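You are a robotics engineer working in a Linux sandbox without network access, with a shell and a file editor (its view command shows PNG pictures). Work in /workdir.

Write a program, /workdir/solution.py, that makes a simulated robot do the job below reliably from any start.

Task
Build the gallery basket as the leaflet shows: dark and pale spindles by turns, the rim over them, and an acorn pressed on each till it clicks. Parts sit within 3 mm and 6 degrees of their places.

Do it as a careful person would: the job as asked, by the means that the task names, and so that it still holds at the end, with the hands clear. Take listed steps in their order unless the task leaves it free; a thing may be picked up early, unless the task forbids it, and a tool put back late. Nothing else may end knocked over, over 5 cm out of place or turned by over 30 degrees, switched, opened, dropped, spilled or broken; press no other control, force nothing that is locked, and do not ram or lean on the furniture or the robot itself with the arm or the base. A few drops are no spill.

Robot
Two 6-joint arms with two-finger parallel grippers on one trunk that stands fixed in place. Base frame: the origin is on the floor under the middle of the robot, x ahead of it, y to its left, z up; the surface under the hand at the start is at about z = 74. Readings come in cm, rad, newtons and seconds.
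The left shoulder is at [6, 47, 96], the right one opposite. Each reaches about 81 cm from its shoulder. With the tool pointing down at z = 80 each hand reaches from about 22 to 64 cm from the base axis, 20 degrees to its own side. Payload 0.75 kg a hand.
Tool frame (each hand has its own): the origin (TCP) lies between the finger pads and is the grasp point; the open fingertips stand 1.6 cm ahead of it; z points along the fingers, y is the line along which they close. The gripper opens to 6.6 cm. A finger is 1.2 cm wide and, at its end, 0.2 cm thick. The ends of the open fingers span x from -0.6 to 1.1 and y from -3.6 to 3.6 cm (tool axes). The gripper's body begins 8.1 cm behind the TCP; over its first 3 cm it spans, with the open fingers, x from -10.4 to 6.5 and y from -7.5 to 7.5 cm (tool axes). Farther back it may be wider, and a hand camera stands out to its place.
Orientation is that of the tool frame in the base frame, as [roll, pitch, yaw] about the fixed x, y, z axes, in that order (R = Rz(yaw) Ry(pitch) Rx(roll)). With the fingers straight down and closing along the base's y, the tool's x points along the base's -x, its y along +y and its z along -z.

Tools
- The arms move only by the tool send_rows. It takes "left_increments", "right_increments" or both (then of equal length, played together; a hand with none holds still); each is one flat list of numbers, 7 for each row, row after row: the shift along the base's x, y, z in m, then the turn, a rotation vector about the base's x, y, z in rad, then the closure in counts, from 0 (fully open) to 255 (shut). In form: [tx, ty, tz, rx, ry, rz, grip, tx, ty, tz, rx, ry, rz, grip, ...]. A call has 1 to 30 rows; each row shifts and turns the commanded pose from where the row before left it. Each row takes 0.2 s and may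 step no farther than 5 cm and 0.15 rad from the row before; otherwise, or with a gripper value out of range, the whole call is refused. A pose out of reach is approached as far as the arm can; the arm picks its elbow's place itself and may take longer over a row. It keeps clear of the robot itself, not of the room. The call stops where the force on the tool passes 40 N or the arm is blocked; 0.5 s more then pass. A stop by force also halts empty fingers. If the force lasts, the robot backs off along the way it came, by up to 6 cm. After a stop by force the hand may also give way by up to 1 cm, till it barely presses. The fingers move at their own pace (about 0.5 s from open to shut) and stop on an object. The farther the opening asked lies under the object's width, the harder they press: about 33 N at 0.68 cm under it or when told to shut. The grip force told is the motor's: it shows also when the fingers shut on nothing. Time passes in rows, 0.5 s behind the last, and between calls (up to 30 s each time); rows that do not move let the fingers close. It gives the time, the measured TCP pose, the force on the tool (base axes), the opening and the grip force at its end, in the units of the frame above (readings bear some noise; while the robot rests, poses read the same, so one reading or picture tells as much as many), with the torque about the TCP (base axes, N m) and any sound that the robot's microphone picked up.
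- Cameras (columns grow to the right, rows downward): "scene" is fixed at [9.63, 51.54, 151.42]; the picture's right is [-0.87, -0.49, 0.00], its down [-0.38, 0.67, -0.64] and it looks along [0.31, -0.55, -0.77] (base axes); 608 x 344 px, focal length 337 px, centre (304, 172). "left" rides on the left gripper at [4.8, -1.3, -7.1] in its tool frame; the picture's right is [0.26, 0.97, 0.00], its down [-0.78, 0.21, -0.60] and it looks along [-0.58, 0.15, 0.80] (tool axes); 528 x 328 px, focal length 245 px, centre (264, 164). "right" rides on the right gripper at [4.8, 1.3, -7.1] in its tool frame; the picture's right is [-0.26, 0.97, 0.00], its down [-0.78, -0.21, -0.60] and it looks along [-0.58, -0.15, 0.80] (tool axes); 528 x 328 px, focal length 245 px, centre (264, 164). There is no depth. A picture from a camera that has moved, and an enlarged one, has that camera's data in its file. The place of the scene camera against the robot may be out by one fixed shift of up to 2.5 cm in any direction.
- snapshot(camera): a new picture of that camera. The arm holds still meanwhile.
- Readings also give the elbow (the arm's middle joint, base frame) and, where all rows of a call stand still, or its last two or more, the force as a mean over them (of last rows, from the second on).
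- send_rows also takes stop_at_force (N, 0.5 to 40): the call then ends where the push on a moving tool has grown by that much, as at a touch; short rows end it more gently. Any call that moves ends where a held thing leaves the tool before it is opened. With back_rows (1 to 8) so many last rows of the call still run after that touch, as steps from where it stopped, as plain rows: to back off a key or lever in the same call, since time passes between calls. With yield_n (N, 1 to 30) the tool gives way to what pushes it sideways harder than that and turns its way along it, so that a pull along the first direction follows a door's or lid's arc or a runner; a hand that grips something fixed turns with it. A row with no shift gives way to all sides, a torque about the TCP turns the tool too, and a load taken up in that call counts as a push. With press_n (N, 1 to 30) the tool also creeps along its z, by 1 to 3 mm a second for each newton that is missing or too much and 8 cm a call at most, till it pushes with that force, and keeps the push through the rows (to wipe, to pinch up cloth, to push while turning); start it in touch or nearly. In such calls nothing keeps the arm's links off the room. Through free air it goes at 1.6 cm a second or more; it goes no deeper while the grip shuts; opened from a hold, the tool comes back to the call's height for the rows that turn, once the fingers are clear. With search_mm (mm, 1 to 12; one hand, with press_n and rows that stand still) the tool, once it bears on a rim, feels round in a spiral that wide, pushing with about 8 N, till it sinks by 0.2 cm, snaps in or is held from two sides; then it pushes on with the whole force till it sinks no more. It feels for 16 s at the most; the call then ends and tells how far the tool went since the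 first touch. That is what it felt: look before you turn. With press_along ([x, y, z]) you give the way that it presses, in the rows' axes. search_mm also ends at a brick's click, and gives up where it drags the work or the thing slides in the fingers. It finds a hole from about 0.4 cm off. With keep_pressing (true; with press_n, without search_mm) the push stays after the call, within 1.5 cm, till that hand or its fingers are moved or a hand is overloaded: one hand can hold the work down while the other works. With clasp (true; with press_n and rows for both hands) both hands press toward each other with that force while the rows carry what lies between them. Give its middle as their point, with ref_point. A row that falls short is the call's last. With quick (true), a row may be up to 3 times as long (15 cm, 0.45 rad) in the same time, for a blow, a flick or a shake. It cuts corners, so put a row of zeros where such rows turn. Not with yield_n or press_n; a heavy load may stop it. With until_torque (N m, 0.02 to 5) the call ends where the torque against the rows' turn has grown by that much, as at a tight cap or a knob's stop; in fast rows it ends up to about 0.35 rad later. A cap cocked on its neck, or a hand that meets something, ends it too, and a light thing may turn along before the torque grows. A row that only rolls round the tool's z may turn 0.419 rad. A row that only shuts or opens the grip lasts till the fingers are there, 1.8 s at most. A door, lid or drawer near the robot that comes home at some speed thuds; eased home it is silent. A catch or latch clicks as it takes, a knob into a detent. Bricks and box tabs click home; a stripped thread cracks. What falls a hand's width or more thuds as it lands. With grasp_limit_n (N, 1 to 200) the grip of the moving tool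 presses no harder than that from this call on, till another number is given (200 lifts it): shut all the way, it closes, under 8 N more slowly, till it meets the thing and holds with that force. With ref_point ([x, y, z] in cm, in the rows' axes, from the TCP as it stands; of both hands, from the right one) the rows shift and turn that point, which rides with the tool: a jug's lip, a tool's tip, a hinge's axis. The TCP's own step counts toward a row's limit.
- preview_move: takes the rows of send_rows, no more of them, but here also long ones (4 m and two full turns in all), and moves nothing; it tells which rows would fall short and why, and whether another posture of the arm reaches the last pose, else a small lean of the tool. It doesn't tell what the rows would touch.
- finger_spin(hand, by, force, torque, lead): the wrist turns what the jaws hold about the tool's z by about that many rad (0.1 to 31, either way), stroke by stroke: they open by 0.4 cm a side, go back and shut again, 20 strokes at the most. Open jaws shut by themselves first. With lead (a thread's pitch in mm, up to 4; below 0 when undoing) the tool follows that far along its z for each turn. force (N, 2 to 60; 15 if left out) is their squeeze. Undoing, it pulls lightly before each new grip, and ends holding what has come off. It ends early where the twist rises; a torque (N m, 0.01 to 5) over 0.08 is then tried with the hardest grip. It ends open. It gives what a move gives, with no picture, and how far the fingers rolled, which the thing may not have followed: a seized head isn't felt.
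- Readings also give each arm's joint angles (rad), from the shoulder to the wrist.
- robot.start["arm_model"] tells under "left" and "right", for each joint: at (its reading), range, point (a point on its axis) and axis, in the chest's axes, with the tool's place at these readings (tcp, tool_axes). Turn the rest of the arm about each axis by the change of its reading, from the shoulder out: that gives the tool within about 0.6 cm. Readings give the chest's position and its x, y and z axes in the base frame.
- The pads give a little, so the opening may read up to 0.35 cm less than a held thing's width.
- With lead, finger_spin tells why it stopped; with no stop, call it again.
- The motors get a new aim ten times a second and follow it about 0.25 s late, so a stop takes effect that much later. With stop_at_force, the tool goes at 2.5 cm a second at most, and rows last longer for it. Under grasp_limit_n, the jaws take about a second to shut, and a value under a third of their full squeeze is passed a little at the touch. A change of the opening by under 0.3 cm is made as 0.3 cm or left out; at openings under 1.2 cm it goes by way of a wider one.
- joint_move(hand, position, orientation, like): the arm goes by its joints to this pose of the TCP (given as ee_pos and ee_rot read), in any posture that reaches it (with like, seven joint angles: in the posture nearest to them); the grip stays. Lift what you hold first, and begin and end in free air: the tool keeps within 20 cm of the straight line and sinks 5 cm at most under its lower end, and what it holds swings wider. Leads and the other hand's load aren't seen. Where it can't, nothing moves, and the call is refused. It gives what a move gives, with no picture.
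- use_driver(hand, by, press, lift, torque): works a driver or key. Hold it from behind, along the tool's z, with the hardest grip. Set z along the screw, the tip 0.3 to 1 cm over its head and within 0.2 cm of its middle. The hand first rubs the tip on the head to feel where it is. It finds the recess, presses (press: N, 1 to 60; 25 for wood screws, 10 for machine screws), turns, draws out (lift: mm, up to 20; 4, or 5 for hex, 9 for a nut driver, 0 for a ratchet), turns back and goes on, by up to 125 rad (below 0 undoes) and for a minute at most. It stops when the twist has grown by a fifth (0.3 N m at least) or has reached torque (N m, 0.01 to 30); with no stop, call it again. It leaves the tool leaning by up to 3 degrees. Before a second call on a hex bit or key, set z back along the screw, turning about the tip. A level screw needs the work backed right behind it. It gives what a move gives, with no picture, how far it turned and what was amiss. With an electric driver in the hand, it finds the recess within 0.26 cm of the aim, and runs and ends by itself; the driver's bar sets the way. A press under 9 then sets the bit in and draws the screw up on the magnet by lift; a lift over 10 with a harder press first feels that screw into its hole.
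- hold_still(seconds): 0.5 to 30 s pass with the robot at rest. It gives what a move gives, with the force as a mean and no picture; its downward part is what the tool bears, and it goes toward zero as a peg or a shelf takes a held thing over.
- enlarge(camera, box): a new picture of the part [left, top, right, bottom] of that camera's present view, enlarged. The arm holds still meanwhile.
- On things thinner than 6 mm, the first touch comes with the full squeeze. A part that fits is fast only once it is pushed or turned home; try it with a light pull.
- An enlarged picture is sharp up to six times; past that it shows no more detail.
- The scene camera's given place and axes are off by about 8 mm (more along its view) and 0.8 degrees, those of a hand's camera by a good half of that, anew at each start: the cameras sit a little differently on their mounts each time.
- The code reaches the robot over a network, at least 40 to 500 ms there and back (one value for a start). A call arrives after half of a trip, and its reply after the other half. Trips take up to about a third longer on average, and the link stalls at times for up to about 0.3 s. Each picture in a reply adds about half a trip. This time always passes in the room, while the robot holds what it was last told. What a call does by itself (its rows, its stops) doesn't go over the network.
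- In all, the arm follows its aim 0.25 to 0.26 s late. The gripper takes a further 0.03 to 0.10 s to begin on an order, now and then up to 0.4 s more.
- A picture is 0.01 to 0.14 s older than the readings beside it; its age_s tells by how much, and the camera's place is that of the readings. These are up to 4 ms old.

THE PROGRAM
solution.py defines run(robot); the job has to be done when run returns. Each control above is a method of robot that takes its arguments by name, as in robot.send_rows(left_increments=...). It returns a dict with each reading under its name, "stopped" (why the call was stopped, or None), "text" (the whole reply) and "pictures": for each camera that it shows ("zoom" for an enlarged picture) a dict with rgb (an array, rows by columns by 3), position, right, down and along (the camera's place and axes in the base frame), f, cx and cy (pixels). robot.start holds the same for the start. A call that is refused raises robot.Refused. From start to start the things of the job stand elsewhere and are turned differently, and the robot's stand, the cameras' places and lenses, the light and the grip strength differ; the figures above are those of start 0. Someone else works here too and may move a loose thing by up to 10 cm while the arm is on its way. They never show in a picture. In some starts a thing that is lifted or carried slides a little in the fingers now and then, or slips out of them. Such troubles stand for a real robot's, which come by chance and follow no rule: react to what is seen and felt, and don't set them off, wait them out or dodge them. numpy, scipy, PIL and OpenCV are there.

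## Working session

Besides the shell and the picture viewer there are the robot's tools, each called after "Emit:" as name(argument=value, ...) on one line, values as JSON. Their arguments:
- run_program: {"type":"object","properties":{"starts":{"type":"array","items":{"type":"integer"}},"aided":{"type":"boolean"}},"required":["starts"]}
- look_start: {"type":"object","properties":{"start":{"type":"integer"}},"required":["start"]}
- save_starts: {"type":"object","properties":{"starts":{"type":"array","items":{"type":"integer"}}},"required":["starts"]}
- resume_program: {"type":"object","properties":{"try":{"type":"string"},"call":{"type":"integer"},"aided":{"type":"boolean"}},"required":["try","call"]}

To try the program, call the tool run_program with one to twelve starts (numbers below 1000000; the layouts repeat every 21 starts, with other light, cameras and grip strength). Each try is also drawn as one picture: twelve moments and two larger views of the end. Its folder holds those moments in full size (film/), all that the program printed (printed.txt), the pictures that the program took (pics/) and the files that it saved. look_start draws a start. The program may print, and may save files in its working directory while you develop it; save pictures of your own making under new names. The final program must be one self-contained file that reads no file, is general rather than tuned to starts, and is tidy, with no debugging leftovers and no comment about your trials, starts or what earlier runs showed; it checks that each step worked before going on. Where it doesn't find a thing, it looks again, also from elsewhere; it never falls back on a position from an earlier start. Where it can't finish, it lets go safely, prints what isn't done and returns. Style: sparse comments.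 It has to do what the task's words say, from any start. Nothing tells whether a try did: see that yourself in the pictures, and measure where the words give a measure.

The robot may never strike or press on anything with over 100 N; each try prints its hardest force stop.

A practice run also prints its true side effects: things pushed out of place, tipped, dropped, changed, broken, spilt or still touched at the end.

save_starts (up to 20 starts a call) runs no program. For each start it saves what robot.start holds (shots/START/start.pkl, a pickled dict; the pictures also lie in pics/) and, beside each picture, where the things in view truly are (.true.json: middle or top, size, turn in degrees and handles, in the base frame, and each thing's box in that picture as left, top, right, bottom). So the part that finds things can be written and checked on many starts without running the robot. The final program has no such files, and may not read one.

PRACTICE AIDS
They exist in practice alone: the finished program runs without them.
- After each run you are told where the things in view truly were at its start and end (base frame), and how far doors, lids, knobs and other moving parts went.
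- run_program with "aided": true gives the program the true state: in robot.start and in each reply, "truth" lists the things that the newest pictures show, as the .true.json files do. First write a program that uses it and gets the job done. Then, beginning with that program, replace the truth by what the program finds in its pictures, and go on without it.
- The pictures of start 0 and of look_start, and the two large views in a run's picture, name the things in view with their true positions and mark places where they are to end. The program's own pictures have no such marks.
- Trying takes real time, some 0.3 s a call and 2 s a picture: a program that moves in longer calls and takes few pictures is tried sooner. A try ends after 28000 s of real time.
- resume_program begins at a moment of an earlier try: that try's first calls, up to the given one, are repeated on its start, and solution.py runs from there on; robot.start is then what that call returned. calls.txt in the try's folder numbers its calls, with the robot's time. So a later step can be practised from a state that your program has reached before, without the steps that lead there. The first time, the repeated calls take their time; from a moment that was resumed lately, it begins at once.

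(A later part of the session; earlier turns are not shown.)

```bash
cd /workdir; cat src/30_arm.py src/10_geometry.py
```

```text
OPEN = 6.6
PLATFORM_FRONT, PLATFORM_TOP = 17.0, 83.0

# Doubt about an arm's errors: joint zeros, sag of four joints, base shift, camera shift and camera turn.
ERROR_SPREAD = np.r_[0.03, 0.02, 0.02, 0.03, 0.03, 0.05, 0.005, 0.005, 0.006, 0.006, 0.1, 0.1, 0.3,
                     0.4, 0.4, 0.9, 0.007, 0.007, 0.007]
JOINT_PLAY = np.array([0.004, 0.014, 0.01, 0.003, 0.005, 0.003])
JOINT_STIFFNESS = np.array([4300, 26000, 22000, 1000, 3700, 1000])  # N cm per rad


def hand_points(opening):
    """Points on the hand's hull in the tool frame."""
    points = []
    for z in np.arange(1.6, -6.7, -0.8):
        x0, x1, y0, y1 = (np.interp(-z, -FINGER[:, 0], FINGER[:, k]) for k in (1, 2, 3, 4))
        points += [(x, side * (opening / 2 + y), z) for x in np.linspace(x0, x1, 3) for y in (y0, y1) for side in (1, -1)]
    points += [(x, y, z) for x in (-2.5, 0, 2.5) for y in np.linspace(-7.6, 7.6, 11) for z in (-8, -11)]
    points += [(x, y, z) for x, z in ((4.2, -8), (5.6, -7.1), (6.6, -8.5)) for y in (-3, -1, 1, 3)]
    points += [(x, y, z) for x, z in ((-4.5, -11), (-6.5, -10.8), (-8.7, -9.5), (-10.8, -11.8)) for y in (-4, -2, 0, 2, 4)]
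    return np.vstack([points] + [circle(4.0, z, 10) for z in (-14, -18, -22)])


OPEN_HAND = hand_points(OPEN)


class Arm:
    """One arm. Poses given to it are true poses; it corrects them for its estimated errors."""

    def __init__(self, robot, side):
        self.robot, self.side, self.reply = robot, side, robot.start
        self.sign = 1 if side == "left" else -1
        self.chain = Chain(robot.start, side)
        self.base = self.chain.shoulder
        self.mount = inv(read_pose(robot.start, side)) @ camera_pose(robot.start["pictures"][side])
        self.lens = robot.start["pictures"][side]
        self.errors = np.zeros(len(ERROR_SPREAD))
        self.q = self.chain.ik(read_pose(robot.start, side), np.zeros(6))
        self.aim, self.slack, self.grip, self.casts = self.q.copy(), JOINT_PLAY / 2, 0, []
        self.load, self.hold, self.width, self.parked, self.clicks = None, None, 0.0, False, 0

    def sag(self, q):
        T, axes, points = self.chain.fk(q, True)
        lever = (axes * np.cross(T[:3, 3] - 10 * T[:3, 2] - points, -UP)).sum(1)
        return lever[1:5] / (50, 30, 10, 10)

    def bent(self, q):
        return self.errors[:6] + np.r_[0, self.errors[6:10] * self.sag(q), 0]

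    def tool(self, q=None):
        q = self.q if q is None else q
        return shifted(self.chain.fk(q + self.bent(q)), self.errors[10:13])

    def tip(self):
        return apply(self.tool(), TIP)

    def burden(self):
        return apply(self.hold, self.load.hull()) if self.load else None

    def true_mount(self):
        return self.mount @ pose(self.errors[13:16], rot(self.errors[16:19]))

    def camera(self, q):
        """The camera's pose and how it changes with the errors."""
        tool = self.tool(q)
        T = tool @ self.true_mount()
        J = self.chain.jacobian(q + self.bent(q), T[:3, 3] - self.errors[10:13])
        return T, np.hstack([J, J[:, 1:5] * self.sag(q), np.eye(6)[:, :3], np.kron(np.eye(2), (tool @ self.mount)[:3, :3])])

    def solve(self, T, near=None):
        q = self.chain.ik(shifted(T, -self.errors[10:13]), self.q if near is None else near)
        return q - self.bent(q)

    def posture(self, T):
        return self.solve(T, np.zeros(6))

    def comfort(self, T):
        """Positive where a pose is within easy reach and off the robot's platform."""
        q = self.posture(T)
        hull = apply(self.chain.fk(q), OPEN_HAND)
        off = np.maximum(hull[:, 0] - PLATFORM_FRONT, hull[:, 2] - PLATFORM_TOP).min()
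        return min(self.chain.comfort(q), 0.12 * (off - 1.3))

    def outward(self, p):
        return heading(np.asarray(p)[:2] - self.base[:2])

    @property
    def opening(self):
        return self.reply[self.side + "_grip_width"]

    @property
    def force(self):
        return np.array(self.reply.get(self.side + "_mean force", self.reply[self.side + "_wrist_force"]))

    def play(self, aims, rest=0, **options):
        """Sends the command through these postures."""
        rows, before = [], self.chain.fk(self.aim)
        for aim in aims:
            after = self.chain.fk(aim)
            d = between(before, after)
            n = int(max(np.linalg.norm(d[:3]) / 4.9, np.linalg.norm(d[3:]) / 0.149)) + 1
            rows += [[*(d[:3] / (100 * n)), *(d[3:] / n), self.grip]] * n
            before = after
        rows += [[0] * 6 + [self.grip]] * rest
        goal = aims[-1] if len(aims) else self.aim
        for first in range(0, len(rows), 30):
            increments = [float(v) for row in rows[first:first + 30] for v in row]
            self.reply = self.robot.send_rows(**{self.side + "_increments": increments}, **options)
            heard = str(self.reply.get("heard"))
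            self.clicks += heard.count("snap") + heard.count("click") - heard.count("pop")
            short = any("out of reach" in key for key in self.reply)
            if self.reply["stopped"] or short:
                break
        q = self.chain.ik(read_pose(self.reply, self.side), self.q if self.reply["stopped"] else goal)
        if self.reply["stopped"] or short:
            goal = q + (self.aim - self.q) * short
        self.slack = np.clip(self.slack - (goal - self.aim) + (q - self.q), 0, self.play_band(q))
        self.q, self.aim, self.parked = q, goal.copy(), False
        if self.reply["stopped"] or short:
            raise Trouble("the %s arm did not get through: %s" % (self.side, self.reply["stopped"] or "out of reach"))

    def play_band(self, q):
        """How far each joint's command can reverse before friction lets the joint follow."""
        return JOINT_PLAY + np.eye(6)[1] * 0.022 * self.sag(q)[0]

    def follow(self, postures, **options):
        """Moves through postures, carrying the present lag along and taking up the joints' play."""
        start, slack, last, aims = self.q, self.slack, self.q, []
        for q in postures:
            moved = abs(q - last) > JOINT_PLAY / 4
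            slack, last = np.where(moved, (q < last) * self.play_band(q), slack), np.where(moved, q, last)
            aims.append(self.aim + self.slack + q - start - slack)
            aims[-1][2] = max(aims[-1][2], 0.05)
        self.play(aims, **options)
        self.slack = np.where(np.ptp([start] + postures, axis=0) > 0.15, slack, self.slack)

    def line(self, T, pace=3.0, **options):
        here = self.tool()
        d = between(here, T)
        n = int(max(np.linalg.norm(d[:3]) / pace, np.linalg.norm(d[3:]) / 0.12)) + 1
        postures = [self.q]
        for k in range(n):
            postures.append(self.solve(nudge(here, d * (k + 1) / n), postures[-1]))
        self.follow(postures[1:], **options)

    def rise(self, height, pace=3.0):
        self.line(shifted(self.tool(), UP * height), pace)

    def swing(self, q, **options):
        """Moves by the joints, easing in and out."""
        path = [self.chain.fk(self.q + (q - self.q) * u) for u in np.linspace(0, 1, 9)]
        steps = abs(np.array([between(a, b) for a, b in zip(path, path[1:])]))
        n = int(1.25 * 8 * max(np.linalg.norm(steps[:, :3], axis=1).max() / 4.5,
                               np.linalg.norm(steps[:, 3:], axis=1).max() / 0.14)) + 1
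        speed = np.minimum(np.minimum(np.arange(n) + 0.7, n - np.arange(n) - 0.3), 2.0)
        self.follow([self.q + (q - self.q) * u for u in np.cumsum(speed) / speed.sum()], **options)

    def creep(self, twist, point, **options):
        """A small step of a point that rides with the tool, if need be without reversing the shoulder."""
        J = self.chain.jacobian(self.q + self.bent(self.q), apply(self.tool(), point) - self.errors[10:13])
        step = np.linalg.solve(J, twist)
        if abs(step[1]) < 0.014 and abs(self.slack[1] - (step[1] < 0) * self.play_band(self.q)[1]) > 0.01:
            step = np.linalg.lstsq(J * (1, 0, 1, 1, 1, 1), twist, rcond=None)[0]
        self.follow([self.q + step], **options)

    def settle(self, T, point=TIP, within=0.1, height=0.2, lean=0.025, tries=6):
        """Creeps onto a pose until a point that rides with the tool is in place."""
        for attempt in range(tries + 1):
            shift, turn = apply(T, point) - apply(self.tool(), point), between(self.tool(), T)[3:]
            level, upright = abs(shift[2]) < height, np.linalg.norm(turn) < lean
            good = np.hypot(*shift[:2]) < within and level and upright
            log('    settle', -shift, turn)
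            if good or attempt == tries:
                return good
            if np.linalg.norm(shift) > 4:
                raise Trouble("the %s hand did not get to its place" % self.side)
            self.creep(np.r_[shift * (0.8, 0.8, 0.9 * (not level)), turn * (0.3 if upright else 0.9)], point)

    def lower(self, T, point, give=0.5):
        """Goes straight down in short steps to a pose's height or until blocked; returns the height left."""
        goal, lag, lead = apply(T, point)[2], 0.0, self.aim - self.q
        left = apply(self.tool(), point)[2] - goal
        while left > 0.08 and lag < give:
            aim = max(left - min(0.45, give + 0.1 - lag), -0.1)
            self.creep(np.r_[0, 0, aim - left, 0, 0, 0], point, rest=1)
            left = apply(self.tool(), point)[2] - goal
            lag = max(lag + left - aim, 0)
            log('   lower', apply(self.tool(), point) - apply(T, point), 'lag %.2f' % lag, 'F', self.force)
        if lag > 0.25:
            self.play([self.q + lead])
        return left

    def push(self, force):
        """The change of the joints' command that presses the fingertips straight down."""
        return self.chain.jacobian(self.q, self.tip())[2] * -force / JOINT_STIFFNESS

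    def press(self, forces):
        """Presses down with these forces in turn, till something clicks or gives way."""
        before, start, clicks = self.aim, self.tip(), self.clicks
        taut = before + self.slack * (0, 0.8, 0.8, 0, 0, 0)
        for force in forces:
            self.play([taut + self.push(force)], rest=2)
            log('  push', force, self.tip() - start, self.force, self.opening)
            if self.clicks != clicks or gap(self.tip(), start) > 0.55 or start[2] - self.tip()[2] > 0.55:
                break
        self.play([before])

    def wiggle(self, force, radius):
        """Circles a little under a light push, by the two joints that have the least play."""
        before = self.aim
        swing = JOINT_PLAY[[0, 4]] / 2 + radius / np.array([gap(self.tip(), self.base), self.chain.hand + 5])
        turns = np.arange(12) * np.pi / 3
        self.play([before + self.push(force) + (swing[0] * np.cos(a), 0, 0, 0, -swing[1] * np.sin(a), 0) for a in turns] + [before])

    def fingers(self, width, **options):
        self.grip = int(round(255 * np.clip(1 - width / OPEN, 0, 1)))
        self.play([], rest=1, **options)

    def look(self, around=None, margin=0.6):
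        """A picture from the hand, enlarged to frame the given points."""
        box = None
        if around is not None:
            C = apply(inv(self.tool() @ self.true_mount()), around)
            size = np.array(self.lens["rgb"].shape[1::-1], float)
            uv = (self.lens["cx"], self.lens["cy"]) + self.lens["f"] * C[:, :2] / np.maximum(C[:, 2:], 1)
            scale = self.lens["f"] / max(C[:, 2].mean(), 1)
            low, high = np.clip(uv.min(0) - margin * scale, 0, size), np.clip(uv.max(0) + margin * scale, 0, size)
            half = size / 2 * max(((high - low) / size).max(), scale / 45, 0.2)
            middle = np.clip((low + high) / 2, half, size - half)
            if half[0] < 0.45 * size[0]:
                box = [int(round(v)) for v in (*(middle - half), *(middle + half))]
        if box:
            picture = self.robot.enlarge(camera=self.side, box=box)["pictures"]["zoom"]
        else:
            picture = self.robot.snapshot(camera=self.side)["pictures"][self.side]
        view = View(picture, self.tool() @ self.true_mount(), self.tool(), self.opening)
        if not box:
            tone = tones(view.rgb[::4, ::4]).reshape(-1, 3)
            table = tone[likeness("table", tone) > 0.9]
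            if len(table) > 1000:
                self.casts.append(np.median(table, 0) - TABLE_TONE)
        view.arm, view.q, view.cast = self, self.q, np.median(self.casts or [np.zeros(3)], 0)
        return view

    def viewpoint(self, target, R, distance, high=0.25):
        """The tool pose with these axes that shows the target above the fingertips."""
        mount = self.true_mount()
        return pose(target - R @ (mount[:3, 3] + distance * unit(mount[:3, 2] - high * mount[:3, 1])), R)


class Calibration:
    """Estimates both arms' errors from sightings of the dish and the rim on the table."""

    def __init__(self, arms):
        self.arms, self.sightings, self.places, self.cost = arms, [], [], 0.0

    def add(self, view, fit, place=None):
        """Takes in a sighting of a known place, else of a new one; returns that place."""
        turn = np.kron(np.eye(2), view.T[:3, :3].T)
        doubt = turn @ fit.doubt @ turn.T + np.diag([0.03] * 3 + [0.002] * 3) ** 2
        seen = (view.arm, view.q, inv(view.T) @ fit.T, np.linalg.cholesky(np.linalg.inv(doubt)).T)
        errors, places = [arm.errors for arm in self.arms], self.places
        for where in ([] if place is None else [place]) + [len(places)]:
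            self.places = places + [np.r_[fit.T[:2, 3], heading(fit.T[:3, 0])]] * (where == len(places))
            cost = self.solve(self.sightings + [seen + (where,)])
            if cost < self.cost + 45:
                self.sightings.append(seen + (where,))
                self.cost = cost
                return where
            for arm, old in zip(self.arms, errors):
                arm.errors = old
        self.places = places
        return place

    def solve(self, sightings):
        n = len(ERROR_SPREAD)
        for _ in range(4):
            size = 2 * n + 3 * len(self.places)
            rows = [np.eye(size)[:2 * n] / np.tile(ERROR_SPREAD, 2)[:, None]]
            misses = [-arm.errors / ERROR_SPREAD for arm in self.arms]
            for arm, q, relative, weight, place in sightings:
                camera, J = arm.camera(q)
                seen, (x, y, yaw) = camera @ relative, self.places[place]
                yaw = heading(seen[:3, 0]) + wrap(yaw - heading(seen[:3, 0]), np.pi / 4)
                J[:3] += np.cross(J[3:].T, seen[:3, 3] - camera[:3, 3]).T
                row, first = np.zeros((6, size)), n * self.arms.index(arm)
                row[:, first:first + n] = J
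                row[[0, 1, 5], 2 * n + 3 * place + np.arange(3)] = -1
                weight = weight @ np.kron(np.eye(2), camera[:3, :3].T)
                rows.append(weight @ row)
                misses.append(weight @ between(seen, on_table(x, y, yaw)))
            A, b = np.vstack(rows), np.concatenate(misses)
            step = np.linalg.solve(A.T @ A + 1e-9 * np.eye(size), A.T @ b)
            for k, arm in enumerate(self.arms):
                arm.errors = arm.errors + step[k * n:(k + 1) * n]
            self.places = [place + d for place, d in zip(self.places, step[2 * n:].reshape(-1, 3))]
        return ((A @ step - b) ** 2).sum()

    def where(self, place):
        return on_table(*self.places[place])
"""Builds the gallery basket with two soft arms and their hand cameras. Lengths are in cm."""
import cv2
import numpy as np
from scipy import ndimage
from scipy.spatial.transform import Rotation

TABLE = 74.0
X, Y, UP = np.eye(3)

DISH_TOP, DISH_R, DISH_FLOOR, RECESS_R, HOLE_CIRCLE = 1.8, 9.2, 0.9, 6.55, 7.75
RIM_TOP, RIM_IN, RIM_OUT = 1.2, 6.55, 8.95
RACK_TOP, TENON, COLLAR, PEG = 2.0, 1.1, 7.4, 2.1
TIP = np.array([0.25, 0.0, 1.6])


class Trouble(Exception):
    """A step did not work out."""


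# Poses are 4 x 4 matrices; a twist is a shift followed by a rotation vector.

def rot(v):
    return cv2.Rodrigues(np.array(v, float))[0]


def rotvec(R):
    return Rotation.from_matrix(R).as_rotvec()


def pose(p=(0, 0, 0), R=np.eye(3)):
    T = np.eye(4)
    T[:3, :3], T[:3, 3] = R, p
    return T


def inv(T):
    return pose(-T[:3, 3] @ T[:3, :3], T[:3, :3].T)


def apply(T, P):
    return np.asarray(P, float) @ T[:3, :3].T + T[:3, 3]


def nudge(T, twist):
    return pose(T[:3, 3] + twist[:3], rot(twist[3:]) @ T[:3, :3])


def between(A, B):
    return np.r_[B[:3, 3] - A[:3, 3], rotvec(B[:3, :3] @ A[:3, :3].T)]


def shifted(T, d):
    return pose(T[:3, 3] + d, T[:3, :3])


def on_table(x, y, yaw=0.0, height=0.0):
    return pose((x, y, TABLE + height), rot(UP * yaw))


def lying(point, yaw, height, droop=0.0):
    """The pose of a part on its side that has the point on its axis at this height above its foot."""
    return pose(point, rot(UP * yaw) @ rot(Y * (np.pi / 2 + droop))) @ pose(-UP * height)


def unit(v):
    return v / (np.linalg.norm(v, axis=-1, keepdims=True) + 1e-12)


def heading(v):
    return np.arctan2(v[1], v[0])


def toward(angle):
    return np.array([np.cos(angle), np.sin(angle), 0.0])


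def wrap(angle, period=2 * np.pi):
    return (angle + period / 2) % period - period / 2


def gap(a, b):
    return np.linalg.norm(np.asarray(a)[..., :2] - np.asarray(b)[..., :2], axis=-1)


def turn_onto(a, b):
    axis = np.cross(a, b)
    return rot(unit(axis) * np.arctan2(np.linalg.norm(axis), a @ b))


def circle(r, z, n):
    a = np.arange(n) * 2 * np.pi / n
    return np.c_[r * np.cos(a), r * np.sin(a), np.full(n, z)]


def hand_axes(azimuth, tilt):
    """Fingers down, leaning by tilt toward azimuth; the camera is on the side behind."""
    return rot(UP * azimuth) @ rot(-Y * tilt) @ np.diag([-1.0, 1.0, -1.0])


def tip_pose(tip, R):
    return pose(np.asarray(tip, float) - R @ TIP, R)


def read_pose(reply, side):
    return pose(reply[side + "_ee_pos"], Rotation.from_euler("xyz", reply[side + "_ee_rot"]).as_matrix())


def camera_pose(picture):
    axes = np.array([picture["right"], picture["down"], picture["along"]], float).T
    return pose(picture["position"], Rotation.from_matrix(axes).as_matrix())


class Chain:
    """Kinematics in the joints waist, shoulder, elbow, forearm roll, wrist pitch, wrist roll."""

    FLANGE = np.array([[0.0, 0.0, 1.0], [0.0, 1.0, 0.0], [-1.0, 0.0, 0.0]])

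    def __init__(self, start, side):
        model, used = start["arm_model"][side], [0, 1, 3, 4, 5, 6]
        points, chest = np.array(model["point"])[used], np.array(start["chest position"], float)
        self.shoulder = chest + points[1]
        self.upper, self.fore, self.hand = (np.linalg.norm(a - b) for a, b in (
            (points[2], points[1]), (points[4], points[2]), (np.array(model["tcp"]), points[4])))
        axes = Rotation.from_matrix(np.array(model["tool_axes"]).T).as_matrix()
        q = self.ik(pose(chest + model["tcp"], axes), np.zeros(6))
        self.limits = np.array(model["range"])[used]
        self.limits[1:3] += (q - np.array(model["at"])[used])[1:3, None]

    def fk(self, q, full=False):
        waist = rot(UP * q[0])
        fore = waist @ rot(Y * (q[1] + q[2] - np.pi / 2))
        rolled = fore @ rot(X * q[3])
        R = rolled @ rot(Y * q[4]) @ rot(X * q[5]) @ self.FLANGE
        elbow = self.shoulder + self.upper * (waist[:, 0] * np.sin(q[1]) + UP * np.cos(q[1]))
        wrist = elbow + self.fore * fore[:, 0]
        T = pose(wrist + self.hand * R[:, 2], R)
        if not full:
            return T
        axes = np.array([UP, waist[:, 1], waist[:, 1], fore[:, 0], rolled[:, 1], R[:, 2]])
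        return T, axes, np.array([self.shoulder, self.shoulder, elbow, wrist, wrist, wrist])

    def jacobian(self, q, point):
        _, axes, points = self.fk(q, True)
        return np.vstack([np.cross(axes, point - points).T, axes.T])

    def ik(self, T, near):
        d = T[:3, 3] - self.hand * T[:3, 2] - self.shoulder
        reach = np.linalg.norm(d)
        bend = np.arccos(np.clip((reach ** 2 - self.upper ** 2 - self.fore ** 2) / (2 * self.upper * self.fore), -1, 1))
        lean = np.arctan2(np.hypot(d[0], d[1]), d[2]) - np.arctan2(
            self.fore * np.sin(bend), self.upper + self.fore * np.cos(bend))
        W = (rot(UP * heading(d)) @ rot(Y * (lean + bend - np.pi / 2))).T @ T[:3, :3] @ self.FLANGE.T
        rolls = np.array([np.arctan2(W[1, 0], -W[2, 0]), np.arctan2(W[0, 1], W[0, 2])])
        pitch = np.arccos(np.clip(W[0, 0], -1, 1))
        if abs(wrap(rolls[0] - near[3])) > 2.4:
            rolls, pitch = rolls + np.pi, -pitch
        rolls = near[[3, 5]] + wrap(rolls - near[[3, 5]])
        return np.array([heading(d), lean, bend, rolls[0], pitch, rolls[1]])

    def comfort(self, q):
        """How far (rad) a posture is from joint limits, a stretched elbow and a straight wrist."""
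        return min((q - self.limits[:, 0]).min(), (self.limits[:, 1] - q).min(), 3 * (self.limits[1, 1] - 0.04 - q[1]),
                   q[2] - 0.25, q[4] - 0.15, 1.75 - abs(q[3]))
```

```bash
cd /workdir; grep -v settle runs/030_start55/log.txt | grep -v "   lower" | awk -F'[][]' '$2>=270' | cut -c1-220 | head -80; head -5 runs/030_start55/log.txt | cut -c1-400; ls runs/030_start55; cat exp/show.py
```

```text
[272]   basket [ 0.01 -0.04  0.03 -0.   -0.    0.  ] share 0.87 n 226 doubt 0.038
[273]   in hand [-0.08 -0.02  0.    0.   -0.01 -0.  ] shares [0.9] 190
[276]   hover [ 0.06 -0.03  0.22]
[280]   entered 0
[281]   seated 0.0656733767999782
[285]   check dark [-0.14  0.09  0.04 -0.    0.    0.  ] share 0.83 n 178
[285] checkpoint 285 t=452
[285] plan pale [ 39.5 -10.5  74.9] [0. 0. 1.] cost 0.09 ('right', array([ 0.06,  0.08, -1.  ]), array([24.52,  6.54, 74.71]))
[290]   refit pale [ 0.26 -0.02 -0.   -0.01 -0.02 -0.  ] share 0.12 n 22
[290] SETBACK the pale part is not where it was
[291] checkpoint 291 t=461
[291] plan pale [ 40.53 -15.39  74.9 ] [0. 0. 1.] cost 0.09 ('right', array([ 0.08,  0.06, -1.  ]), array([24.52,  6.54, 74.71]))
[294]   refit pale [ 0.15  0.15 -0.    0.   -0.   -0.  ] share 0.08 n 14
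[294] SETBACK the pale part is not where it was
[295] checkpoint 295 t=466
[295] plan pale [ 41.56 -20.29  74.9 ] [0. 0. 1.] cost 0.09 ('right', array([ 0.08,  0.06, -1.  ]), array([24.52,  6.54, 74.71]))
[298]   refit pale [-0.02  0.09 -0.   -0.   -0.    0.  ] share 0.07 n 14
[298] SETBACK the pale part is not where it was
[299] checkpoint 299 t=471
[299] plan pale [ 42.59 -25.18  74.9 ] [0. 0. 1.] cost 0.09 ('right', array([ 0.09,  0.05, -1.  ]), array([24.52,  6.54, 74.71]))
[302]   refit pale [-0.22  0.24 -0.    0.   -0.    0.  ] share 0.03 n 6
[302] SETBACK the pale part is not where it was
[303] checkpoint 303 t=476
[334] search pale [[53.5 41.5 74.9  0.   0.   1. ]]
[334] checkpoint 334 t=514
[334] plan pale [53.5 41.5 74.9] [0. 0. 1.] cost inf None
[334] plan pale [53.5 41.5 74.9] [0. 0. 1.] cost inf None
[334] SETBACK the pale part cannot be taken where it lies
[334] checkpoint 334 t=514
[334] plan pale [53.5 41.5 74.9] [0. 0. 1.] cost inf None
[334] plan pale [53.5 41.5 74.9] [0. 0. 1.] cost inf None
[334] SETBACK the pale part cannot be taken where it lies
[334] checkpoint 334 t=514
[334] plan pale [53.5 41.5 74.9] [0. 0. 1.] cost inf None
[334] plan pale [53.5 41.5 74.9] [0. 0. 1.] cost inf None
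[334] SETBACK the pale part cannot be taken where it lies
[334] checkpoint 334 t=514
[334] plan pale [53.5 41.5 74.9] [0. 0. 1.] cost inf None
[334] plan pale [53.5 41.5 74.9] [0. 0. 1.] cost inf None
[334] SETBACK the pale part cannot be taken where it lies
[334] checkpoint 334 t=514
[334] plan pale [53.5 41.5 74.9] [0. 0. 1.] cost inf None
[334] plan pale [53.5 41.5 74.9] [0. 0. 1.] cost inf None
[334] SETBACK the pale part cannot be taken where it lies
[334] checkpoint 334 t=514
[334] plan pale [53.5 41.5 74.9] [0. 0. 1.] cost inf None
[334] plan pale [53.5 41.5 74.9] [0. 0. 1.] cost inf None
[334] SETBACK the pale part cannot be taken where it lies
[334] checkpoint 334 t=514
[334] plan pale [53.5 41.5 74.9] [0. 0. 1.] cost inf None
[334] plan pale [53.5 41.5 74.9] [0. 0. 1.] cost inf None
[334] SETBACK the pale part cannot be taken where it lies
[334] checkpoint 334 t=514
[334] plan pale [53.5 41.5 74.9] [0. 0. 1.] cost inf None
[334] plan pale [53.5 41.5 74.9] [0. 0. 1.] cost inf None
[334] SETBACK the pale part cannot be taken where it lies
[334] checkpoint 334 t=514
[334] plan pale [53.5 41.5 74.9] [0. 0. 1.] cost inf None
[334] plan pale [53.5 41.5 74.9] [0. 0. 1.] cost inf None
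[334] SETBACK the pale part cannot be taken where it lies
[334] checkpoint 334 t=514
[334] plan pale [53.5 41.5 74.9] [0. 0. 1.] cost inf None
[334] plan pale [53.5 41.5 74.9] [0. 0. 1.] cost inf None
[334] SETBACK the pale part cannot be taken where it lies
[334] checkpoint 334 t=514
[334] plan pale [53.5 41.5 74.9] [0. 0. 1.] cost inf None
[334] plan pale [53.5 41.5 74.9] [0. 0. 1.] cost inf None
[334] SETBACK the pale part cannot be taken where it lies
[334] checkpoint 334 t=514
[334] plan pale [53.5 41.5 74.9] [0. 0. 1.] cost inf None
[334] plan pale [53.5 41.5 74.9] [0. 0. 1.] cost inf None
[334] SETBACK the pale part cannot be taken where it lies
[334] checkpoint 334 t=514
[334] plan pale [53.5 41.5 74.9] [0. 0. 1.] cost inf None
[334] plan pale [53.5 41.5 74.9] [0. 0. 1.] cost inf None
[334] SETBACK the pale part cannot be taken where it lies
[334] checkpoint 334 t=514
[334] plan pale [53.5 41.5 74.9] [0. 0. 1.] cost inf None
[334] plan pale [53.5 41.5 74.9] [0. 0. 1.] cost inf None
[334] SETBACK the pale part cannot be taken where it lies
[61] rack dark [0.87 0.78 0.79 0.78] [ 44.   -24.5   40.88  -9.83]
[61] rack pale [0.49 0.42 0.41 0.38] [ 39.5  -10.5   42.59 -25.18]
[61] begin dish [43.14  9.84 74.  ] rim [34.55 36.52 74.  ] site [31.5  1.  74. ] acorns [[52.4, -10.0], [69.2, -16.4], [51.6, -17.6], [27.2, -5.6], [29.6, 9.6], [34.8, -2.8], [35.2, -29.6], [26.4, -26.0]]
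[61] checkpoint 61 t=106
[64]   examine [0.38 0.28 0.27 0.27 0.36 0.19 0.95 0.96 0.95 0.13 0.38 0.39 0.25 0.32 0.34 0.37 0.34 0.35 0.77 0.79 0.79 0.2  0.36 0.32 0.31]
calls.txt
ck_116.pkl
ck_170.pkl
ck_182.pkl
ck_184.pkl
ck_199.pkl
ck_211.pkl
ck_226.pkl
ck_240.pkl
ck_255.pkl
ck_268.pkl
ck_285.pkl
ck_291.pkl
ck_295.pkl
ck_299.pkl
ck_303.pkl
ck_334.pkl
ck_61.pkl
ck_69.pkl
ck_92.pkl
errors.pkl
film
film.png
log.txt
pics
printed.txt
rec.pkl
solution.py
# usage: show.py cols scale RUN:calls|regex[:lo:hi] ...
import pickle, sys, re, cv2, numpy as np
cols, scale = int(sys.argv[1]), float(sys.argv[2]); ims = []
for spec in sys.argv[3:]:
    run, pat, *rng = spec.split(':'); run = '/workdir/runs/' + run.replace('s', '_start') if run[0].isdigit() else run
    lo, hi = map(int, rng) if rng else (0, 10**9)
    d = pickle.load(open(run + '/rec.pkl', 'rb')); rec = d[1]; base = d[2]
    if re.fullmatch(r'[\d,]+', pat): calls = [int(c) for c in pat.split(',')]
    elif pat == 'all': calls = [i + 1 + base for i, r in enumerate(rec) if r[2]['pictures']]
    else: calls = [int(m) for m in re.findall(r'\[(\d+)\] +(?:' + pat + ')', open(run + '/log.txt').read())]
    for c in sorted(set(calls)):
        if not lo <= c <= hi: continue
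        i = c - base - 1
        while not rec[i][2]['pictures']: i -= 1
        im = cv2.imdecode(list(rec[i][2]['pictures'].values())[0]['rgb'], 1)[..., ::-1]
        im = cv2.resize(im, (int(528 * scale), int(328 * scale)), interpolation=cv2.INTER_AREA)
        cv2.putText(im, '%s %d %s' % (run.split('start')[-1], i + 1 + base, rec[i][1].get('camera', '')[:1]), (2, 12), 0, 0.45, (0, 255, 255)); ims.append(im)
ims = ims[:40]
ims += [np.zeros_like(ims[0])] * (-len(ims) % cols)
cv2.imwrite('/workdir/tmp/a.png', np.vstack([np.hstack(ims[k:k + cols]) for k in range(0, len(ims), cols)]))
```

```bash
cd /workdir; cat src/20_vision.py
```

```text
# Turned parts as (radius, height) outlines, from the foot up.

DISH = np.array([(0, 0), (8.95, 0), (9.2, 0.25), (9.2, 1.55), (8.95, 1.8), (0, 1.8)])
RIM = np.array([(6.75, 0), (8.75, 0), (8.95, 0.2), (8.95, 1.0), (8.75, 1.2), (6.75, 1.2), (6.55, 1.0), (6.55, 0.2),
                (6.75, 0), (8.75, 0)])
ACORN = np.array([(0, 0), (0.8, 0), (0.94, 0.16), (0.94, 0.91), (0.82, 1.0), (0.84, 1.31), (0.7, 1.72), (0.55, 2.0),
                  (0.2, 2.25), (0, 2.39)])
SPINDLE = np.array([(0, 0), (0.27, 0), (0.39, 0.12), (0.39, 1.1), (0.74, 1.1), (0.74, 1.52), (0.52, 1.72), (0.66, 1.92),
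                    (0.57, 2.27), (0.8, 2.85), (0.85, 3.12), (0.75, 4.11), (0.6, 5.21), (0.49, 6.0), (0.67, 6.41),
                    (0.58, 6.72), (0.74, 6.91), (0.74, 7.33), (0.39, 7.4), (0.39, 9.38), (0.27, 9.5), (0, 9.5)])
TABLE_TONE = np.array([-0.295, -0.19, 4.8])
HOLES = circle(HOLE_CIRCLE, 0.0, 8)

# Cross-sections of a finger: height along the tool, x from, x to, y from, y to (y beyond the jaw's opening).
FINGER = np.array([(1.6, -0.3, 0.85, 0.0, 0.3), (-4.6, -2.6, 2.4, 0.55, 2.5), (-6.6, -2.8, 2.6, 0.65, 2.7)])

# Kinds of edge: colour mix that falls outward across it (None: any change), colour inside, colour outside.
EDGES = {"wood": ((1, 0, -1), "wood", None), "hole": ((-1, 0, 0), None, "wood"),
         "acorn": (None, "reddish", None), "pale": (None, "creamy", None), "dark": (None, "dim", None)}


def above(x, level, soft):
    return np.clip(0.5 + (x - level) / (2 * soft), 0, 1)


def tones(rgb):
    """Red against green, green against blue, and lightness."""
    return np.log(rgb + 4.0) @ np.array([[1, 0, 1 / 3], [-1, 1, 1 / 3], [0, -1, 1 / 3]])


def likeness(name, tone):
    a, b, light = np.moveaxis(tone, -1, 0)
    if name == "table":
        return above(-a - b, 0.25, 0.1)
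    if name == "finger":
        return above(-light, -4.3, 0.15) * above(-abs(a + b), -0.3, 0.08)
    if name == "paper":
        return above(light, 4.9, 0.1) * above(-abs(a), -0.1, 0.04) * above(-abs(b), -0.13, 0.04)
    if name == "pale":
        return above(b, 0.2, 0.04) * above(b - a, 0.07, 0.04) * above(-a, -0.3, 0.04) * above(light, 4.1, 0.2)
    if name == "creamy":
        return above(b, 0.1, 0.04) * above(b - a, 0.06, 0.04) * above(light, 4.1, 0.2)
    if name == "dim":
        return above(a + b, 0.0, 0.1) * above(-light - 0.6 * (a + b), -4.97, 0.08)
    if name == "reddish":
        return above(a - b, 0.1, 0.08) * above(a, 0.08, 0.08)
    red = above(a - b, 0.27, 0.08) * above(a, 0.33, 0.08)
    if name == "wood":
        return above(a, 0.21, 0.05) * above(b, 0.15, 0.05) * (1 - red)
    if name == "dark":
        return above(a, 0.17, 0.05) * above(b, 0.1, 0.05) * above(-light, -4.5, 0.15) * (1 - red)
    return red


class View:
    """A picture with its camera's pose and colour cast."""

    def __init__(self, picture, T, tool=None, opening=0.0, cast=0.0):
        self.rgb = np.ascontiguousarray(picture["rgb"], np.uint8)
        self.f, self.centre = picture["f"], np.array([picture["cx"], picture["cy"]]) - 0.5
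        self.size = np.array(self.rgb.shape[1::-1])
        self.T, self.tool, self.opening, self.cast = T, tool, opening, cast

    @property
    def eye(self):
        return self.T[:3, 3]

    def project(self, P):
        C = (P - self.eye) @ self.T[:3, :3]
        return self.centre + self.f * C[..., :2] / np.maximum(C[..., 2:], 1e-3)

    def on_level(self, uv, z):
        uv = np.asarray(uv, float)
        d = np.concatenate([(uv - self.centre) / self.f, np.ones(uv.shape[:-1] + (1,))], -1) @ self.T[:3, :3].T
        return self.eye + d * (z - self.eye[2]) / np.minimum(d[..., 2:], -1e-3)

    def scale(self, p):
        return self.f / max((p - self.eye) @ self.T[:3, 2], 1.0)

    def sample(self, uv):
        flat = np.clip(uv.reshape(-1, 2), -5, 5000).astype(np.float32)
        grid = np.resize(flat, (len(flat) // 1024 + 1, 1024, 2))
        out = cv2.remap(self.rgb, grid, None, cv2.INTER_LINEAR, borderMode=cv2.BORDER_REPLICATE)
        return out.reshape(-1, 3)[:len(flat)].reshape(uv.shape[:-1] + (3,)).astype(np.float32)

    def shows(self, name, rgb):
        return likeness(name, tones(rgb) - self.cast)

    def colour(self, name, P):
        return self.shows(name, self.sample(self.project(P)))

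    def sees(self, P, border=2.0, margin=0.06):
        """Which points are in the picture and not behind the camera's own fingers."""
        uv = self.project(P)
        seen = ((uv > border) & (uv < self.size - 1 - border)).all(-1)
        if self.tool is None or not seen.any():
            return seen
        back = inv(self.tool)
        eye, ends = apply(back, self.eye), apply(back, P[seen])
        clear = np.ones(len(ends), bool)
        for side in (1, -1):
            start, ray = eye * (1, side, 1) - Y * self.opening / 2, (ends - eye) * (1, side, 1)
            for normals, offsets in FINGER_SOLIDS:
                slope = ray @ normals.T
                cross = (offsets + margin - normals @ start) / np.where(abs(slope) < 1e-9, 1e-9, slope)
                enter = np.where(slope < 0, cross, 0).max(1)
                clear &= enter >= np.where(slope >= 0, cross, 0.985).min(1)
        seen[seen] = clear
        return seen


def finger_solids():
    solids = []
    for a, b in zip(FINGER, FINGER[1:]):
        normals, offsets = [UP, -UP], [a[0], -b[0]]
        for column, axis, sign in ((1, X, -1), (2, X, 1), (3, Y, -1), (4, Y, 1)):
            n = unit(sign * (axis - UP * (b[column] - a[column]) / (b[0] - a[0])))
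            normals.append(n)
            offsets.append(n @ (axis * a[column] + UP * a[0]))
        solids.append((np.array(normals), np.array(offsets)))
    return solids


FINGER_SOLIDS = finger_solids()


def outline(profile, eye, step):
    """Points and outward normals on the contour of a turned part, in its own frame."""
    rho, phi = np.hypot(eye[0], eye[1]) + 1e-6, heading(eye)
    d = np.diff(profile, axis=0)
    length = np.hypot(*d.T)
    n = np.c_[d[:, 1], -d[:, 0]] / length[:, None]
    level = profile[:-1, 0] * n[:, 0] - n[:, 1] * (eye[2] - profile[:-1, 1])
    rows = []
    for i, (r, z) in enumerate(profile[:-1]):
        if abs(level[i]) < abs(n[i, 0]) * rho:
            count = max(1, round(length[i] / step))
            along = profile[i] + d[i] * ((np.arange(count) + 0.5) / count)[:, None]
            rows.append(np.c_[along, np.tile(np.r_[np.arccos(level[i] / (n[i, 0] * rho)), n[i]], (count, 1))])
        if i and n[i - 1, 0] * n[i, 1] > n[i - 1, 1] * n[i, 0]:
            count = max(2, round(np.pi * r / step))
            a = (np.arange(count) + 0.5) * np.pi / count
            a = a[(n[i, 0] * rho * np.cos(a) > level[i]) != (n[i - 1, 0] * rho * np.cos(a) > level[i - 1])]
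            e = unit(np.c_[np.full(len(a), eye[2] - z), r - rho * np.cos(a)])
            rows.append(np.c_[np.tile((r, z), (len(a), 1)), a, e * np.sign(e @ (n[i] + n[i - 1]))[:, None]])
    r, z, a, nr, nz = np.tile(np.vstack(rows), (2, 1)).T
    a = phi + a * np.repeat([1, -1], len(a) // 2)
    P, N = np.c_[r * np.cos(a), r * np.sin(a), z], np.c_[nr * np.cos(a), nr * np.sin(a), nz]
    if profile[0, 0] > 0:
        return P, N
    heights = np.arange(0.02, profile[-1, 1], 0.06)
    rise = np.where(abs(z - eye[2]) < 1e-6, 1e-6, z - eye[2])
    passing = eye[:2] + (P - eye)[:, None, :2] * ((heights - eye[2]) / rise[:, None])[..., None]
    free = (np.linalg.norm(passing, axis=2) > np.interp(heights, profile[:, 1], profile[:, 0]) - 0.015).all(1)
    return P[free], N[free]


def bores(eye, top, radius, chamfer, which):
    """The visible edge of the dark part of chamfered holes."""
    out = circle(1.0, 0.0, 14)
    centres = np.repeat(HOLES[list(which)], len(out), 0) + UP * top
    out = np.tile(out, (len(which), 1))
    P = centres + out * radius - UP * chamfer
    ray = eye - P
    covered = np.linalg.norm(out * radius + ray * (1, 1, 0) * chamfer / np.maximum(ray[:, 2:], 0.1), axis=1) > radius + chamfer
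    N = unit(np.cross(ray, np.cross(UP, out)))
    return P[~covered], (N * np.sign((N * out).sum(1))[:, None])[~covered]


def past_rim(eye, P):
    """Which points the rim does not hide, all in its own frame."""
    radii = [gap(eye + (P - eye) * (z - eye[2]) / (P[:, 2:] - eye[2]), (0, 0)) for z in (0, RIM_TOP)]
    return (np.max(radii, 0) < RIM_IN - 0.15) | (np.min(radii, 0) > RIM_OUT + 0.15)


def round_model(kind, holes=range(8)):
    profile, bore = (DISH, (DISH_TOP, 0.39, 0.11)) if kind == "dish" else (RIM, (RIM_TOP, 0.42, 0.15))
    return lambda eye, step: [outline(profile, eye, step) + ("wood",)] + (
        [bores(eye, *bore, holes) + ("hole",)] if len(holes) else [])


def seek_edges(view, uv, normal, kind, reach):
    """Offset (px) of the likeliest edge along each normal, and whether there is one."""
    mix, inside, outside = EDGES[kind]
    s = np.arange(-np.ceil(reach) - 3, np.ceil(reach) + 3.1, 0.5)
    line = uv[:, None] + normal[:, None] * s[:, None]
    side = normal[:, None, ::-1] * (0.8, -0.8)
    rgb = sum(view.sample(line + k * side) for k in (-1, 0, 1)) / 3
    fall = rgb[:, 3:-7] - rgb[:, 7:-3]
    fall = np.linalg.norm(fall, axis=2) if mix is None else fall @ np.array(mix, np.float32)
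    score = fall * np.exp(-0.5 * (s[5:-5] / (1.2 * reach)) ** 2)
    if inside:
        share = view.shows(inside, rgb)
        score = score * np.maximum(share[:, :-10], share[:, 2:-8])
    score = score * (view.shows(outside, rgb[:, 10:]) if outside else 1 - 0.85 * share[:, 10:])
    peak = np.zeros(fall.shape, bool)
    peak[:, 1:-1] = (fall[:, 1:-1] >= fall[:, :-2]) & (fall[:, 1:-1] > fall[:, 2:])
    rows, best = np.arange(len(uv)), np.clip((score * peak).argmax(1), 1, fall.shape[1] - 2)
    a, b, c = (fall[rows, best + k] for k in (-1, 0, 1))
    offset = s[best + 5] + 0.25 * np.clip((a - c) / np.minimum(a - 2 * b + c, -1e-6), -1, 1)
    return offset, (score * peak)[rows, best] > 7


class Fit:
    """A pose fitted to edges in some views. Spread is the doubt about the first guess, in the given axes."""

    def __init__(self, views, model, T, spread, reach, axes=np.eye(3)):
        self.T, guess = T, T
        # The seventh unknown is how far blur swells all outlines, in pixels.
        prior = np.eye(7)
        prior[:6, :6] = np.kron(np.eye(2), axes.T) / np.array(spread, float)[:, None]
        finest = max(view.scale(T[:3, 3]) for view in views)
        reaches = [2.5, 2.5]
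        while reaches[0] < reach * finest:
            reaches.insert(0, min(reaches[0] * 1.7, reach * finest))
        self.share, self.count, self.doubt = 0.0, 0, np.eye(6)
        for pixels in reaches:
            J, miss, tried = self.measure(views, model, pixels, finest)
            if len(miss) < 6:
                return
            step, pull = np.zeros(7), prior @ np.r_[between(self.T, guess), 0]
            for soft in (1.0, 0.5, 0.3, 0.2, 0.2, 0.2):
                weight = 1 / (1 + ((miss - J @ step) / (soft * pixels)) ** 2) ** 2 / (0.4 * pixels) ** 2
                information = J.T @ (J * weight[:, None]) + prior.T @ prior
                step = np.linalg.solve(information, J.T @ (weight * miss) + prior.T @ pull)
            self.T = nudge(self.T, step[:6])
        self.doubt = np.linalg.inv(information)[:6, :6]
        self.count = int((abs(miss - J @ step) < 1.0).sum())
        self.share = self.count / tried
        self.swell = step[6]  #dev

    def doubt_at(self, point):
        """The level doubt (cm) about a point that rides along."""
        carry = np.c_[np.eye(3), np.cross(np.eye(3), point - self.T[:3, 3]).T][:2]
        return np.sqrt(np.trace(carry @ self.doubt @ carry.T))

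    def measure(self, views, model, pixels, finest):
        rows, misses, tried = [np.zeros((0, 6))], [np.zeros(0)], 1
        for view in views:
            scale = view.scale(self.T[:3, 3])
            for P, N, kind in model(apply(inv(self.T), view.eye), 3.0 / scale):
                P, N = apply(self.T, P), N @ self.T[:3, :3].T
                seen = view.sees(P, border=4.0)
                if not seen.any():
                    continue
                P, N = P[seen], N[seen]
                flat = (N @ view.T[:3, :3])[:, :2]
                reach = max(2.5, pixels * scale / finest)
                if kind == "hole":
                    reach = min(reach, 0.35 * scale + 1)
                offset, found = seek_edges(view, view.project(P), unit(flat), kind, reach)
                gain = view.f / ((P - view.eye) @ view.T[:3, 2]) / np.linalg.norm(flat, axis=1)
                rows.append((np.c_[N, np.cross(P - self.T[:3, 3], N)] * gain[:, None])[found])
                misses.append(offset[found])
                tried += len(P)
        misses = np.concatenate(misses)
        return np.c_[np.vstack(rows), np.ones(len(misses))], misses, tried


def table_grid(step, height=0.0):
    x, y = np.meshgrid(np.arange(14, 86, step), np.arange(-66, 66, step), indexing="ij")
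    return np.stack([x, y, np.full(x.shape, TABLE + height)], -1)


def spot_round(view, kind):
    """Rough place of the dish or the rim lying on the table, and how well it matches."""
    grid = table_grid(0.5, 1.2)
    seen = view.sees(grid) & (gap(grid, view.eye) < 2.5 * (view.eye[2] - TABLE))
    wood, table = (view.colour(name, grid) * seen for name in ("wood", "table"))
    r = np.hypot(*np.mgrid[-13:13.1:0.5, -13:13.1:0.5])
    zones = ((r > 6.8) & (r < 8.8), (r < 5.8), (r > 10.2) & (r < 12.2))
    wanted = (wood - table, wood - table if kind == "dish" else table - wood, table - wood)
    score = np.min([cv2.filter2D(image.astype(np.float32), -1, (zone / zone.sum()).astype(np.float32))
                    for image, zone in zip(wanted, zones)], 0)
    best = np.unravel_index(ndimage.uniform_filter(score, 3).argmax(), score.shape)
    return on_table(*grid[best][:2]), score[best]


def fit_round(view, kind, T, shift, lean):
    """Fits the dish or the rim from a rough guess, finding its turn from its holes."""
    spread = [shift] * 3 + [lean, lean, 1e-3]
    T = Fit([view], round_model(kind, ()), T, spread, min(shift * 1.5, 2.0)).T
    turns = np.radians(np.arange(-22.5, 22.5, 0.75))
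    top = (DISH_TOP if kind == "dish" else RIM_TOP) - 0.15
    P = np.array([apply(T, HOLES @ rot(UP * turn).T + UP * top) for turn in turns])
    red, seen = view.sample(view.project(P))[..., 0], view.sees(P)
    shade = ((red - np.median(red, 0)) * seen).sum(1)
    return Fit([view], round_model(kind), T @ pose(R=rot(UP * turns[shade.argmin()])), spread[:5] + [0.05], 0.3)


def columns(views, kind, grid, heights):
    """How well an upright spindle would stand out from its background at each place of the grid."""
    total, count = np.zeros(grid.shape[:-1]), np.zeros(grid.shape[:-1])
    for view in views:
        side = 1.4 * unit(np.cross(grid - view.eye, UP))
        for height in heights:
            P = grid + UP * height
            seen = view.sees(P, margin=0.2)
            total += seen * view.colour(kind, P) * (1 - (view.colour(kind, P + side) + view.colour(kind, P - side)) / 2)
            count += seen
    return total / (count + 1)


def peaks(score, grid, apart, least):
    found = []
    for i in np.argsort(-score, None)[:(score > least).sum()]:
        p = grid.reshape(-1, 3)[i]
        if all(gap(p, other) > apart for other, _ in found):
            found.append((p, score.flat[i]))
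    return found


def consensus(views, name, grid):
    """The share of views in which each point shows this colour."""
    seen = np.array([view.sees(grid, margin=0.3) for view in views])
    return (seen * [view.colour(name, grid) for view in views]).sum(0) / (seen.sum(0) + 0.5)


def find_rack(views, kind):
    """The feet of four spindles of one colour that stand in a row."""
    grid = table_grid(0.5)[16:-16, 24:-16]
    score = columns(views, kind, grid, (4, 5.5, 7, 8.2, 9.5))
    steps = np.arange(4)[:, None] * 5.0
    rows = np.array([p + steps * toward(a) for p, _ in peaks(score, grid, 3.0, 0.15)[:6] for a in np.arange(0, 6.28, 0.02)])
    if not len(rows):
        return None
    votes = ndimage.map_coordinates(score, (2 * (rows - grid[0, 0])).T[:2], order=1)
    best = (votes.sum(0) + votes.min(0)).argmax()
    log('rack', kind, votes[:, best], rows[best][[0, 3], :2].ravel())
    return rows[best] if np.sort(votes[:, best])[1] > 0.2 else None


def find_acorns(views):
    grid = table_grid(0.4, 0.9)
    return peaks(ndimage.uniform_filter(consensus(views, "acorn", grid), 3), grid, 2.0, 0.4)


def find_standing(views, kind):
    grid = table_grid(0.5)
    return [pose(p + UP * (RACK_TOP - TENON)) for p, _ in peaks(columns(views, kind, grid, (4, 5.5, 7, 8.2, 9.5)), grid, 3.0, 0.45)]


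def find_fallen(views, kind):
    """Poses of spindles that lie on their side, with either end as the foot."""
    grid = table_grid(0.25, 0.8)
    colour = consensus(views, kind, grid).astype(np.float32)
    x, y = np.mgrid[-7:7.1:0.25, -7:7.1:0.25]
    yaws, scores = np.arange(0, np.pi, np.pi / 24), []
    for yaw in yaws:
        u, v = x * np.cos(yaw) + y * np.sin(yaw), y * np.cos(yaw) - x * np.sin(yaw)
        zones = [(abs(u - mid) < 1.4) & (abs(v) < 0.35) for mid in (-2.8, 0, 2.8)] + [
            (abs(u) < 4) & (abs(v - side) < 0.3) for side in (-1.7, 1.7)] + [(abs(abs(u) - 6.2) < 0.6) & (abs(v) < 0.35)]
        means = [cv2.filter2D(colour, -1, (zone / zone.sum()).astype(np.float32)) for zone in zones]
        scores.append((np.min(means[:3], 0) + np.mean(means[:3], 0)) / 2 - np.max(means[3:], 0))
    best = yaws[np.argmax(scores, 0)]
    return [lying(p, best.flat[gap(grid, p).argmin()], SPINDLE[-1, 1] / 2) for p, _ in peaks(np.max(scores, 0), grid, 5.0, 0.3)]
```

```bash
cd /workdir; python3 exp/show.py 4 0.7 030s55:all:0:40; cat exp/vw.py; cat exp/dev.py
```

```text
import sys, glob, pickle, os, re
os.chdir('/workdir/tmp')
exec(compile(''.join(open(f).read() for f in sorted(glob.glob('/workdir/src/*.py')) + ['/workdir/exp/dev.py']), 'src', 'exec'))
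def log(*a): print(*a)
_C = {}
def recs(name):
    d = '/workdir/runs/' + name.replace('s', '_start')
    if d not in _C: _C.clear(); _C[d] = pickle.load(open(d + '/rec.pkl', 'rb'))
    return (d,) + _C[d]
def job_at(name, call):
    d = '/workdir/runs/' + name.replace('s', '_start')
    ck = max(n for n in (int(re.findall(r'ck_(\d+)', f)[0]) for f in glob.glob(d + '/ck_*.pkl')) if n <= call)
    u = _Unpick(open(d + '/ck_%d.pkl' % ck, 'rb')); u.robot = None
    job = u.load()
    for p in job.parts:
        for k, v in Part(p.kind, p.T).__dict__.items(): p.__dict__.setdefault(k, v)
    return job
def get(name, call, job=None):
    d, start, rec, base = recs(name)
    job = job or job_at(name, call)
    i = call - base - 1
    while not rec[i][2]['pictures']: i -= 1
    side = rec[i][1]['camera']; arm = getattr(job, side)
    p = dict(list(rec[i][2]['pictures'].values())[0]); p['rgb'] = cv2.imdecode(p['rgb'], 1)
    while rec[i][0] != 'send_rows' or side + '_increments' not in rec[i][1]: i -= 1
    arm.reply = rec[i][2]; ja = arm.reply[side + '_joint angles']
    arm.q = arm.chain.ik(read_pose(arm.reply, side), np.array([0, 0, 0, ja[4], 0, ja[6]]) * -arm.sign)
    view = View(p, arm.tool() @ arm.true_mount(), arm.tool(), arm.opening, np.median(arm.casts or [np.zeros(3)], 0))
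    view.arm, view.q = arm, arm.q
    return job, view
def draw(view, part, T, text=''):
    im = view.rgb[..., ::-1].copy()
    for P, N, k in part.edges(apply(inv(T), view.eye), 3 / view.scale(T[:3, 3])):
        P = apply(T, P)
        for uv in view.project(P[view.sees(P)]): cv2.circle(im, tuple(np.round(uv).astype(int)), 0, (0, 255, 0))
    cv2.putText(im, text, (2, 12), 0, 0.45, (0, 255, 255))
    return cv2.resize(im, (528, 328))
def sheet(ims, cols=3, scale=1):
    ims = ims + [np.zeros_like(ims[0])] * (-len(ims) % cols)
    cv2.imwrite('/workdir/tmp/a.png', cv2.resize(np.vstack([np.hstack(ims[k:k + cols]) for k in range(0, len(ims), cols)]), None, fx=scale, fy=scale, interpolation=cv2.INTER_AREA))


import pickle as _pickle, os as _os, time as _time, copy as _copy
np.set_printoptions(precision=2, suppress=True, linewidth=220)
_LOG = open('log.txt', 'w', buffering=1)
def log(*a): print('[%d]' % (_BASE[0] + len(_REC)), *a, file=_LOG)
_REC = []
class Recorder:
    def __init__(self, robot):
        self._r = robot; self.start = robot.start; self.Refused = robot.Refused; self.truth = robot.start.get('truth')
    def __getattr__(self, name):
        def call(**kw):
            if len(_REC) > 2100: raise OverflowError('call cap')
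            r = getattr(self._r, name)(**kw)
            slim = {k: v for k, v in r.items() if k != 'pictures'}
            slim['pictures'] = {c: {k: (cv2.imencode('.png', v)[1] if k == 'rgb' else v) for k, v in p.items()} for c, p in r.get('pictures', {}).items()}
            _REC.append((name, kw, slim)); self.truth = r.get('truth', self.truth)
            if r.get('stopped'): log('STOP', r['stopped'])
            for k, v in r.items():
                if not (k.startswith(('left_', 'right_', 'chest', 'left joints', 'right joints')) or k in ('time', 'text', 'pictures', 'stopped', 'taken', 'truth') or 'times;' in k or k.startswith('stop')): log('SOUND', k, v)
            return r
        return call
def save_rec(robot): _pickle.dump((robot.start, _REC, _BASE[0]), open('rec.pkl', 'wb'))

class _Pick(_pickle.Pickler):
    def persistent_id(self, o):
        if isinstance(o, type) and o.__name__ in globals() and globals()[o.__name__] is o and o.__module__ == __name__: return o.__name__
        if isinstance(o, Recorder): return '@robot'
class _Unpick(_pickle.Unpickler):
    def persistent_load(self, i): return self.robot if i == '@robot' else globals()[i]
_BASE = [0]
RUN, CK, STEPS = None, 0, 999
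def prepare(robot, job):
    if RUN:
        job = restore(robot, RUN, CK)
        job.robot = robot
        job.__dict__.setdefault('surveys', 1)
        for a in job.arms: a.__dict__.setdefault("clicks", 0)
        job.right.clicks += job.unclicked() * ("clicked" in job.right.__dict__)
        for p in job.parts:
            for k, v in Part(p.kind, p.T).__dict__.items(): p.__dict__.setdefault(k, v)
    _JOB[:] = [robot, job]
    return job
_JOB = []
_run = run
def run(robot):
    import traceback
    if RUN: Job.__init__ = lambda self, robot: None
    try: _run(robot)
    except Exception as e:
        log(traceback.format_exc()); print('CRASH', repr(e))
    finally:
        save_rec(_JOB[0]); _pickle.dump([a.errors for a in _JOB[1].arms], open('errors.pkl', 'wb'))
        print('seated', [len(_JOB[1].seated(k)) for k, _ in ORDER], 'unclicked', _JOB[1].unclicked(), 'setbacks', open('log.txt').read().count('SETBACK'))
def checkpoint(job):
    global STEPS
    STEPS -= 1; tag = 't=%.0f' % max(a.reply['time'] for a in job.arms)
    n = _BASE[0] + len(_REC)
    with open('ck_%d.pkl' % n, 'wb') as f: _Pick(f).dump(job)
    log('checkpoint', n, tag)
    return STEPS <= 0
def restore(robot, run, n):
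    u = _Unpick(open(_os.path.join('/workdir/runs', run, 'ck_%d.pkl' % n), 'rb')); u.robot = robot
    _BASE[0] = n
    return u.load()
```

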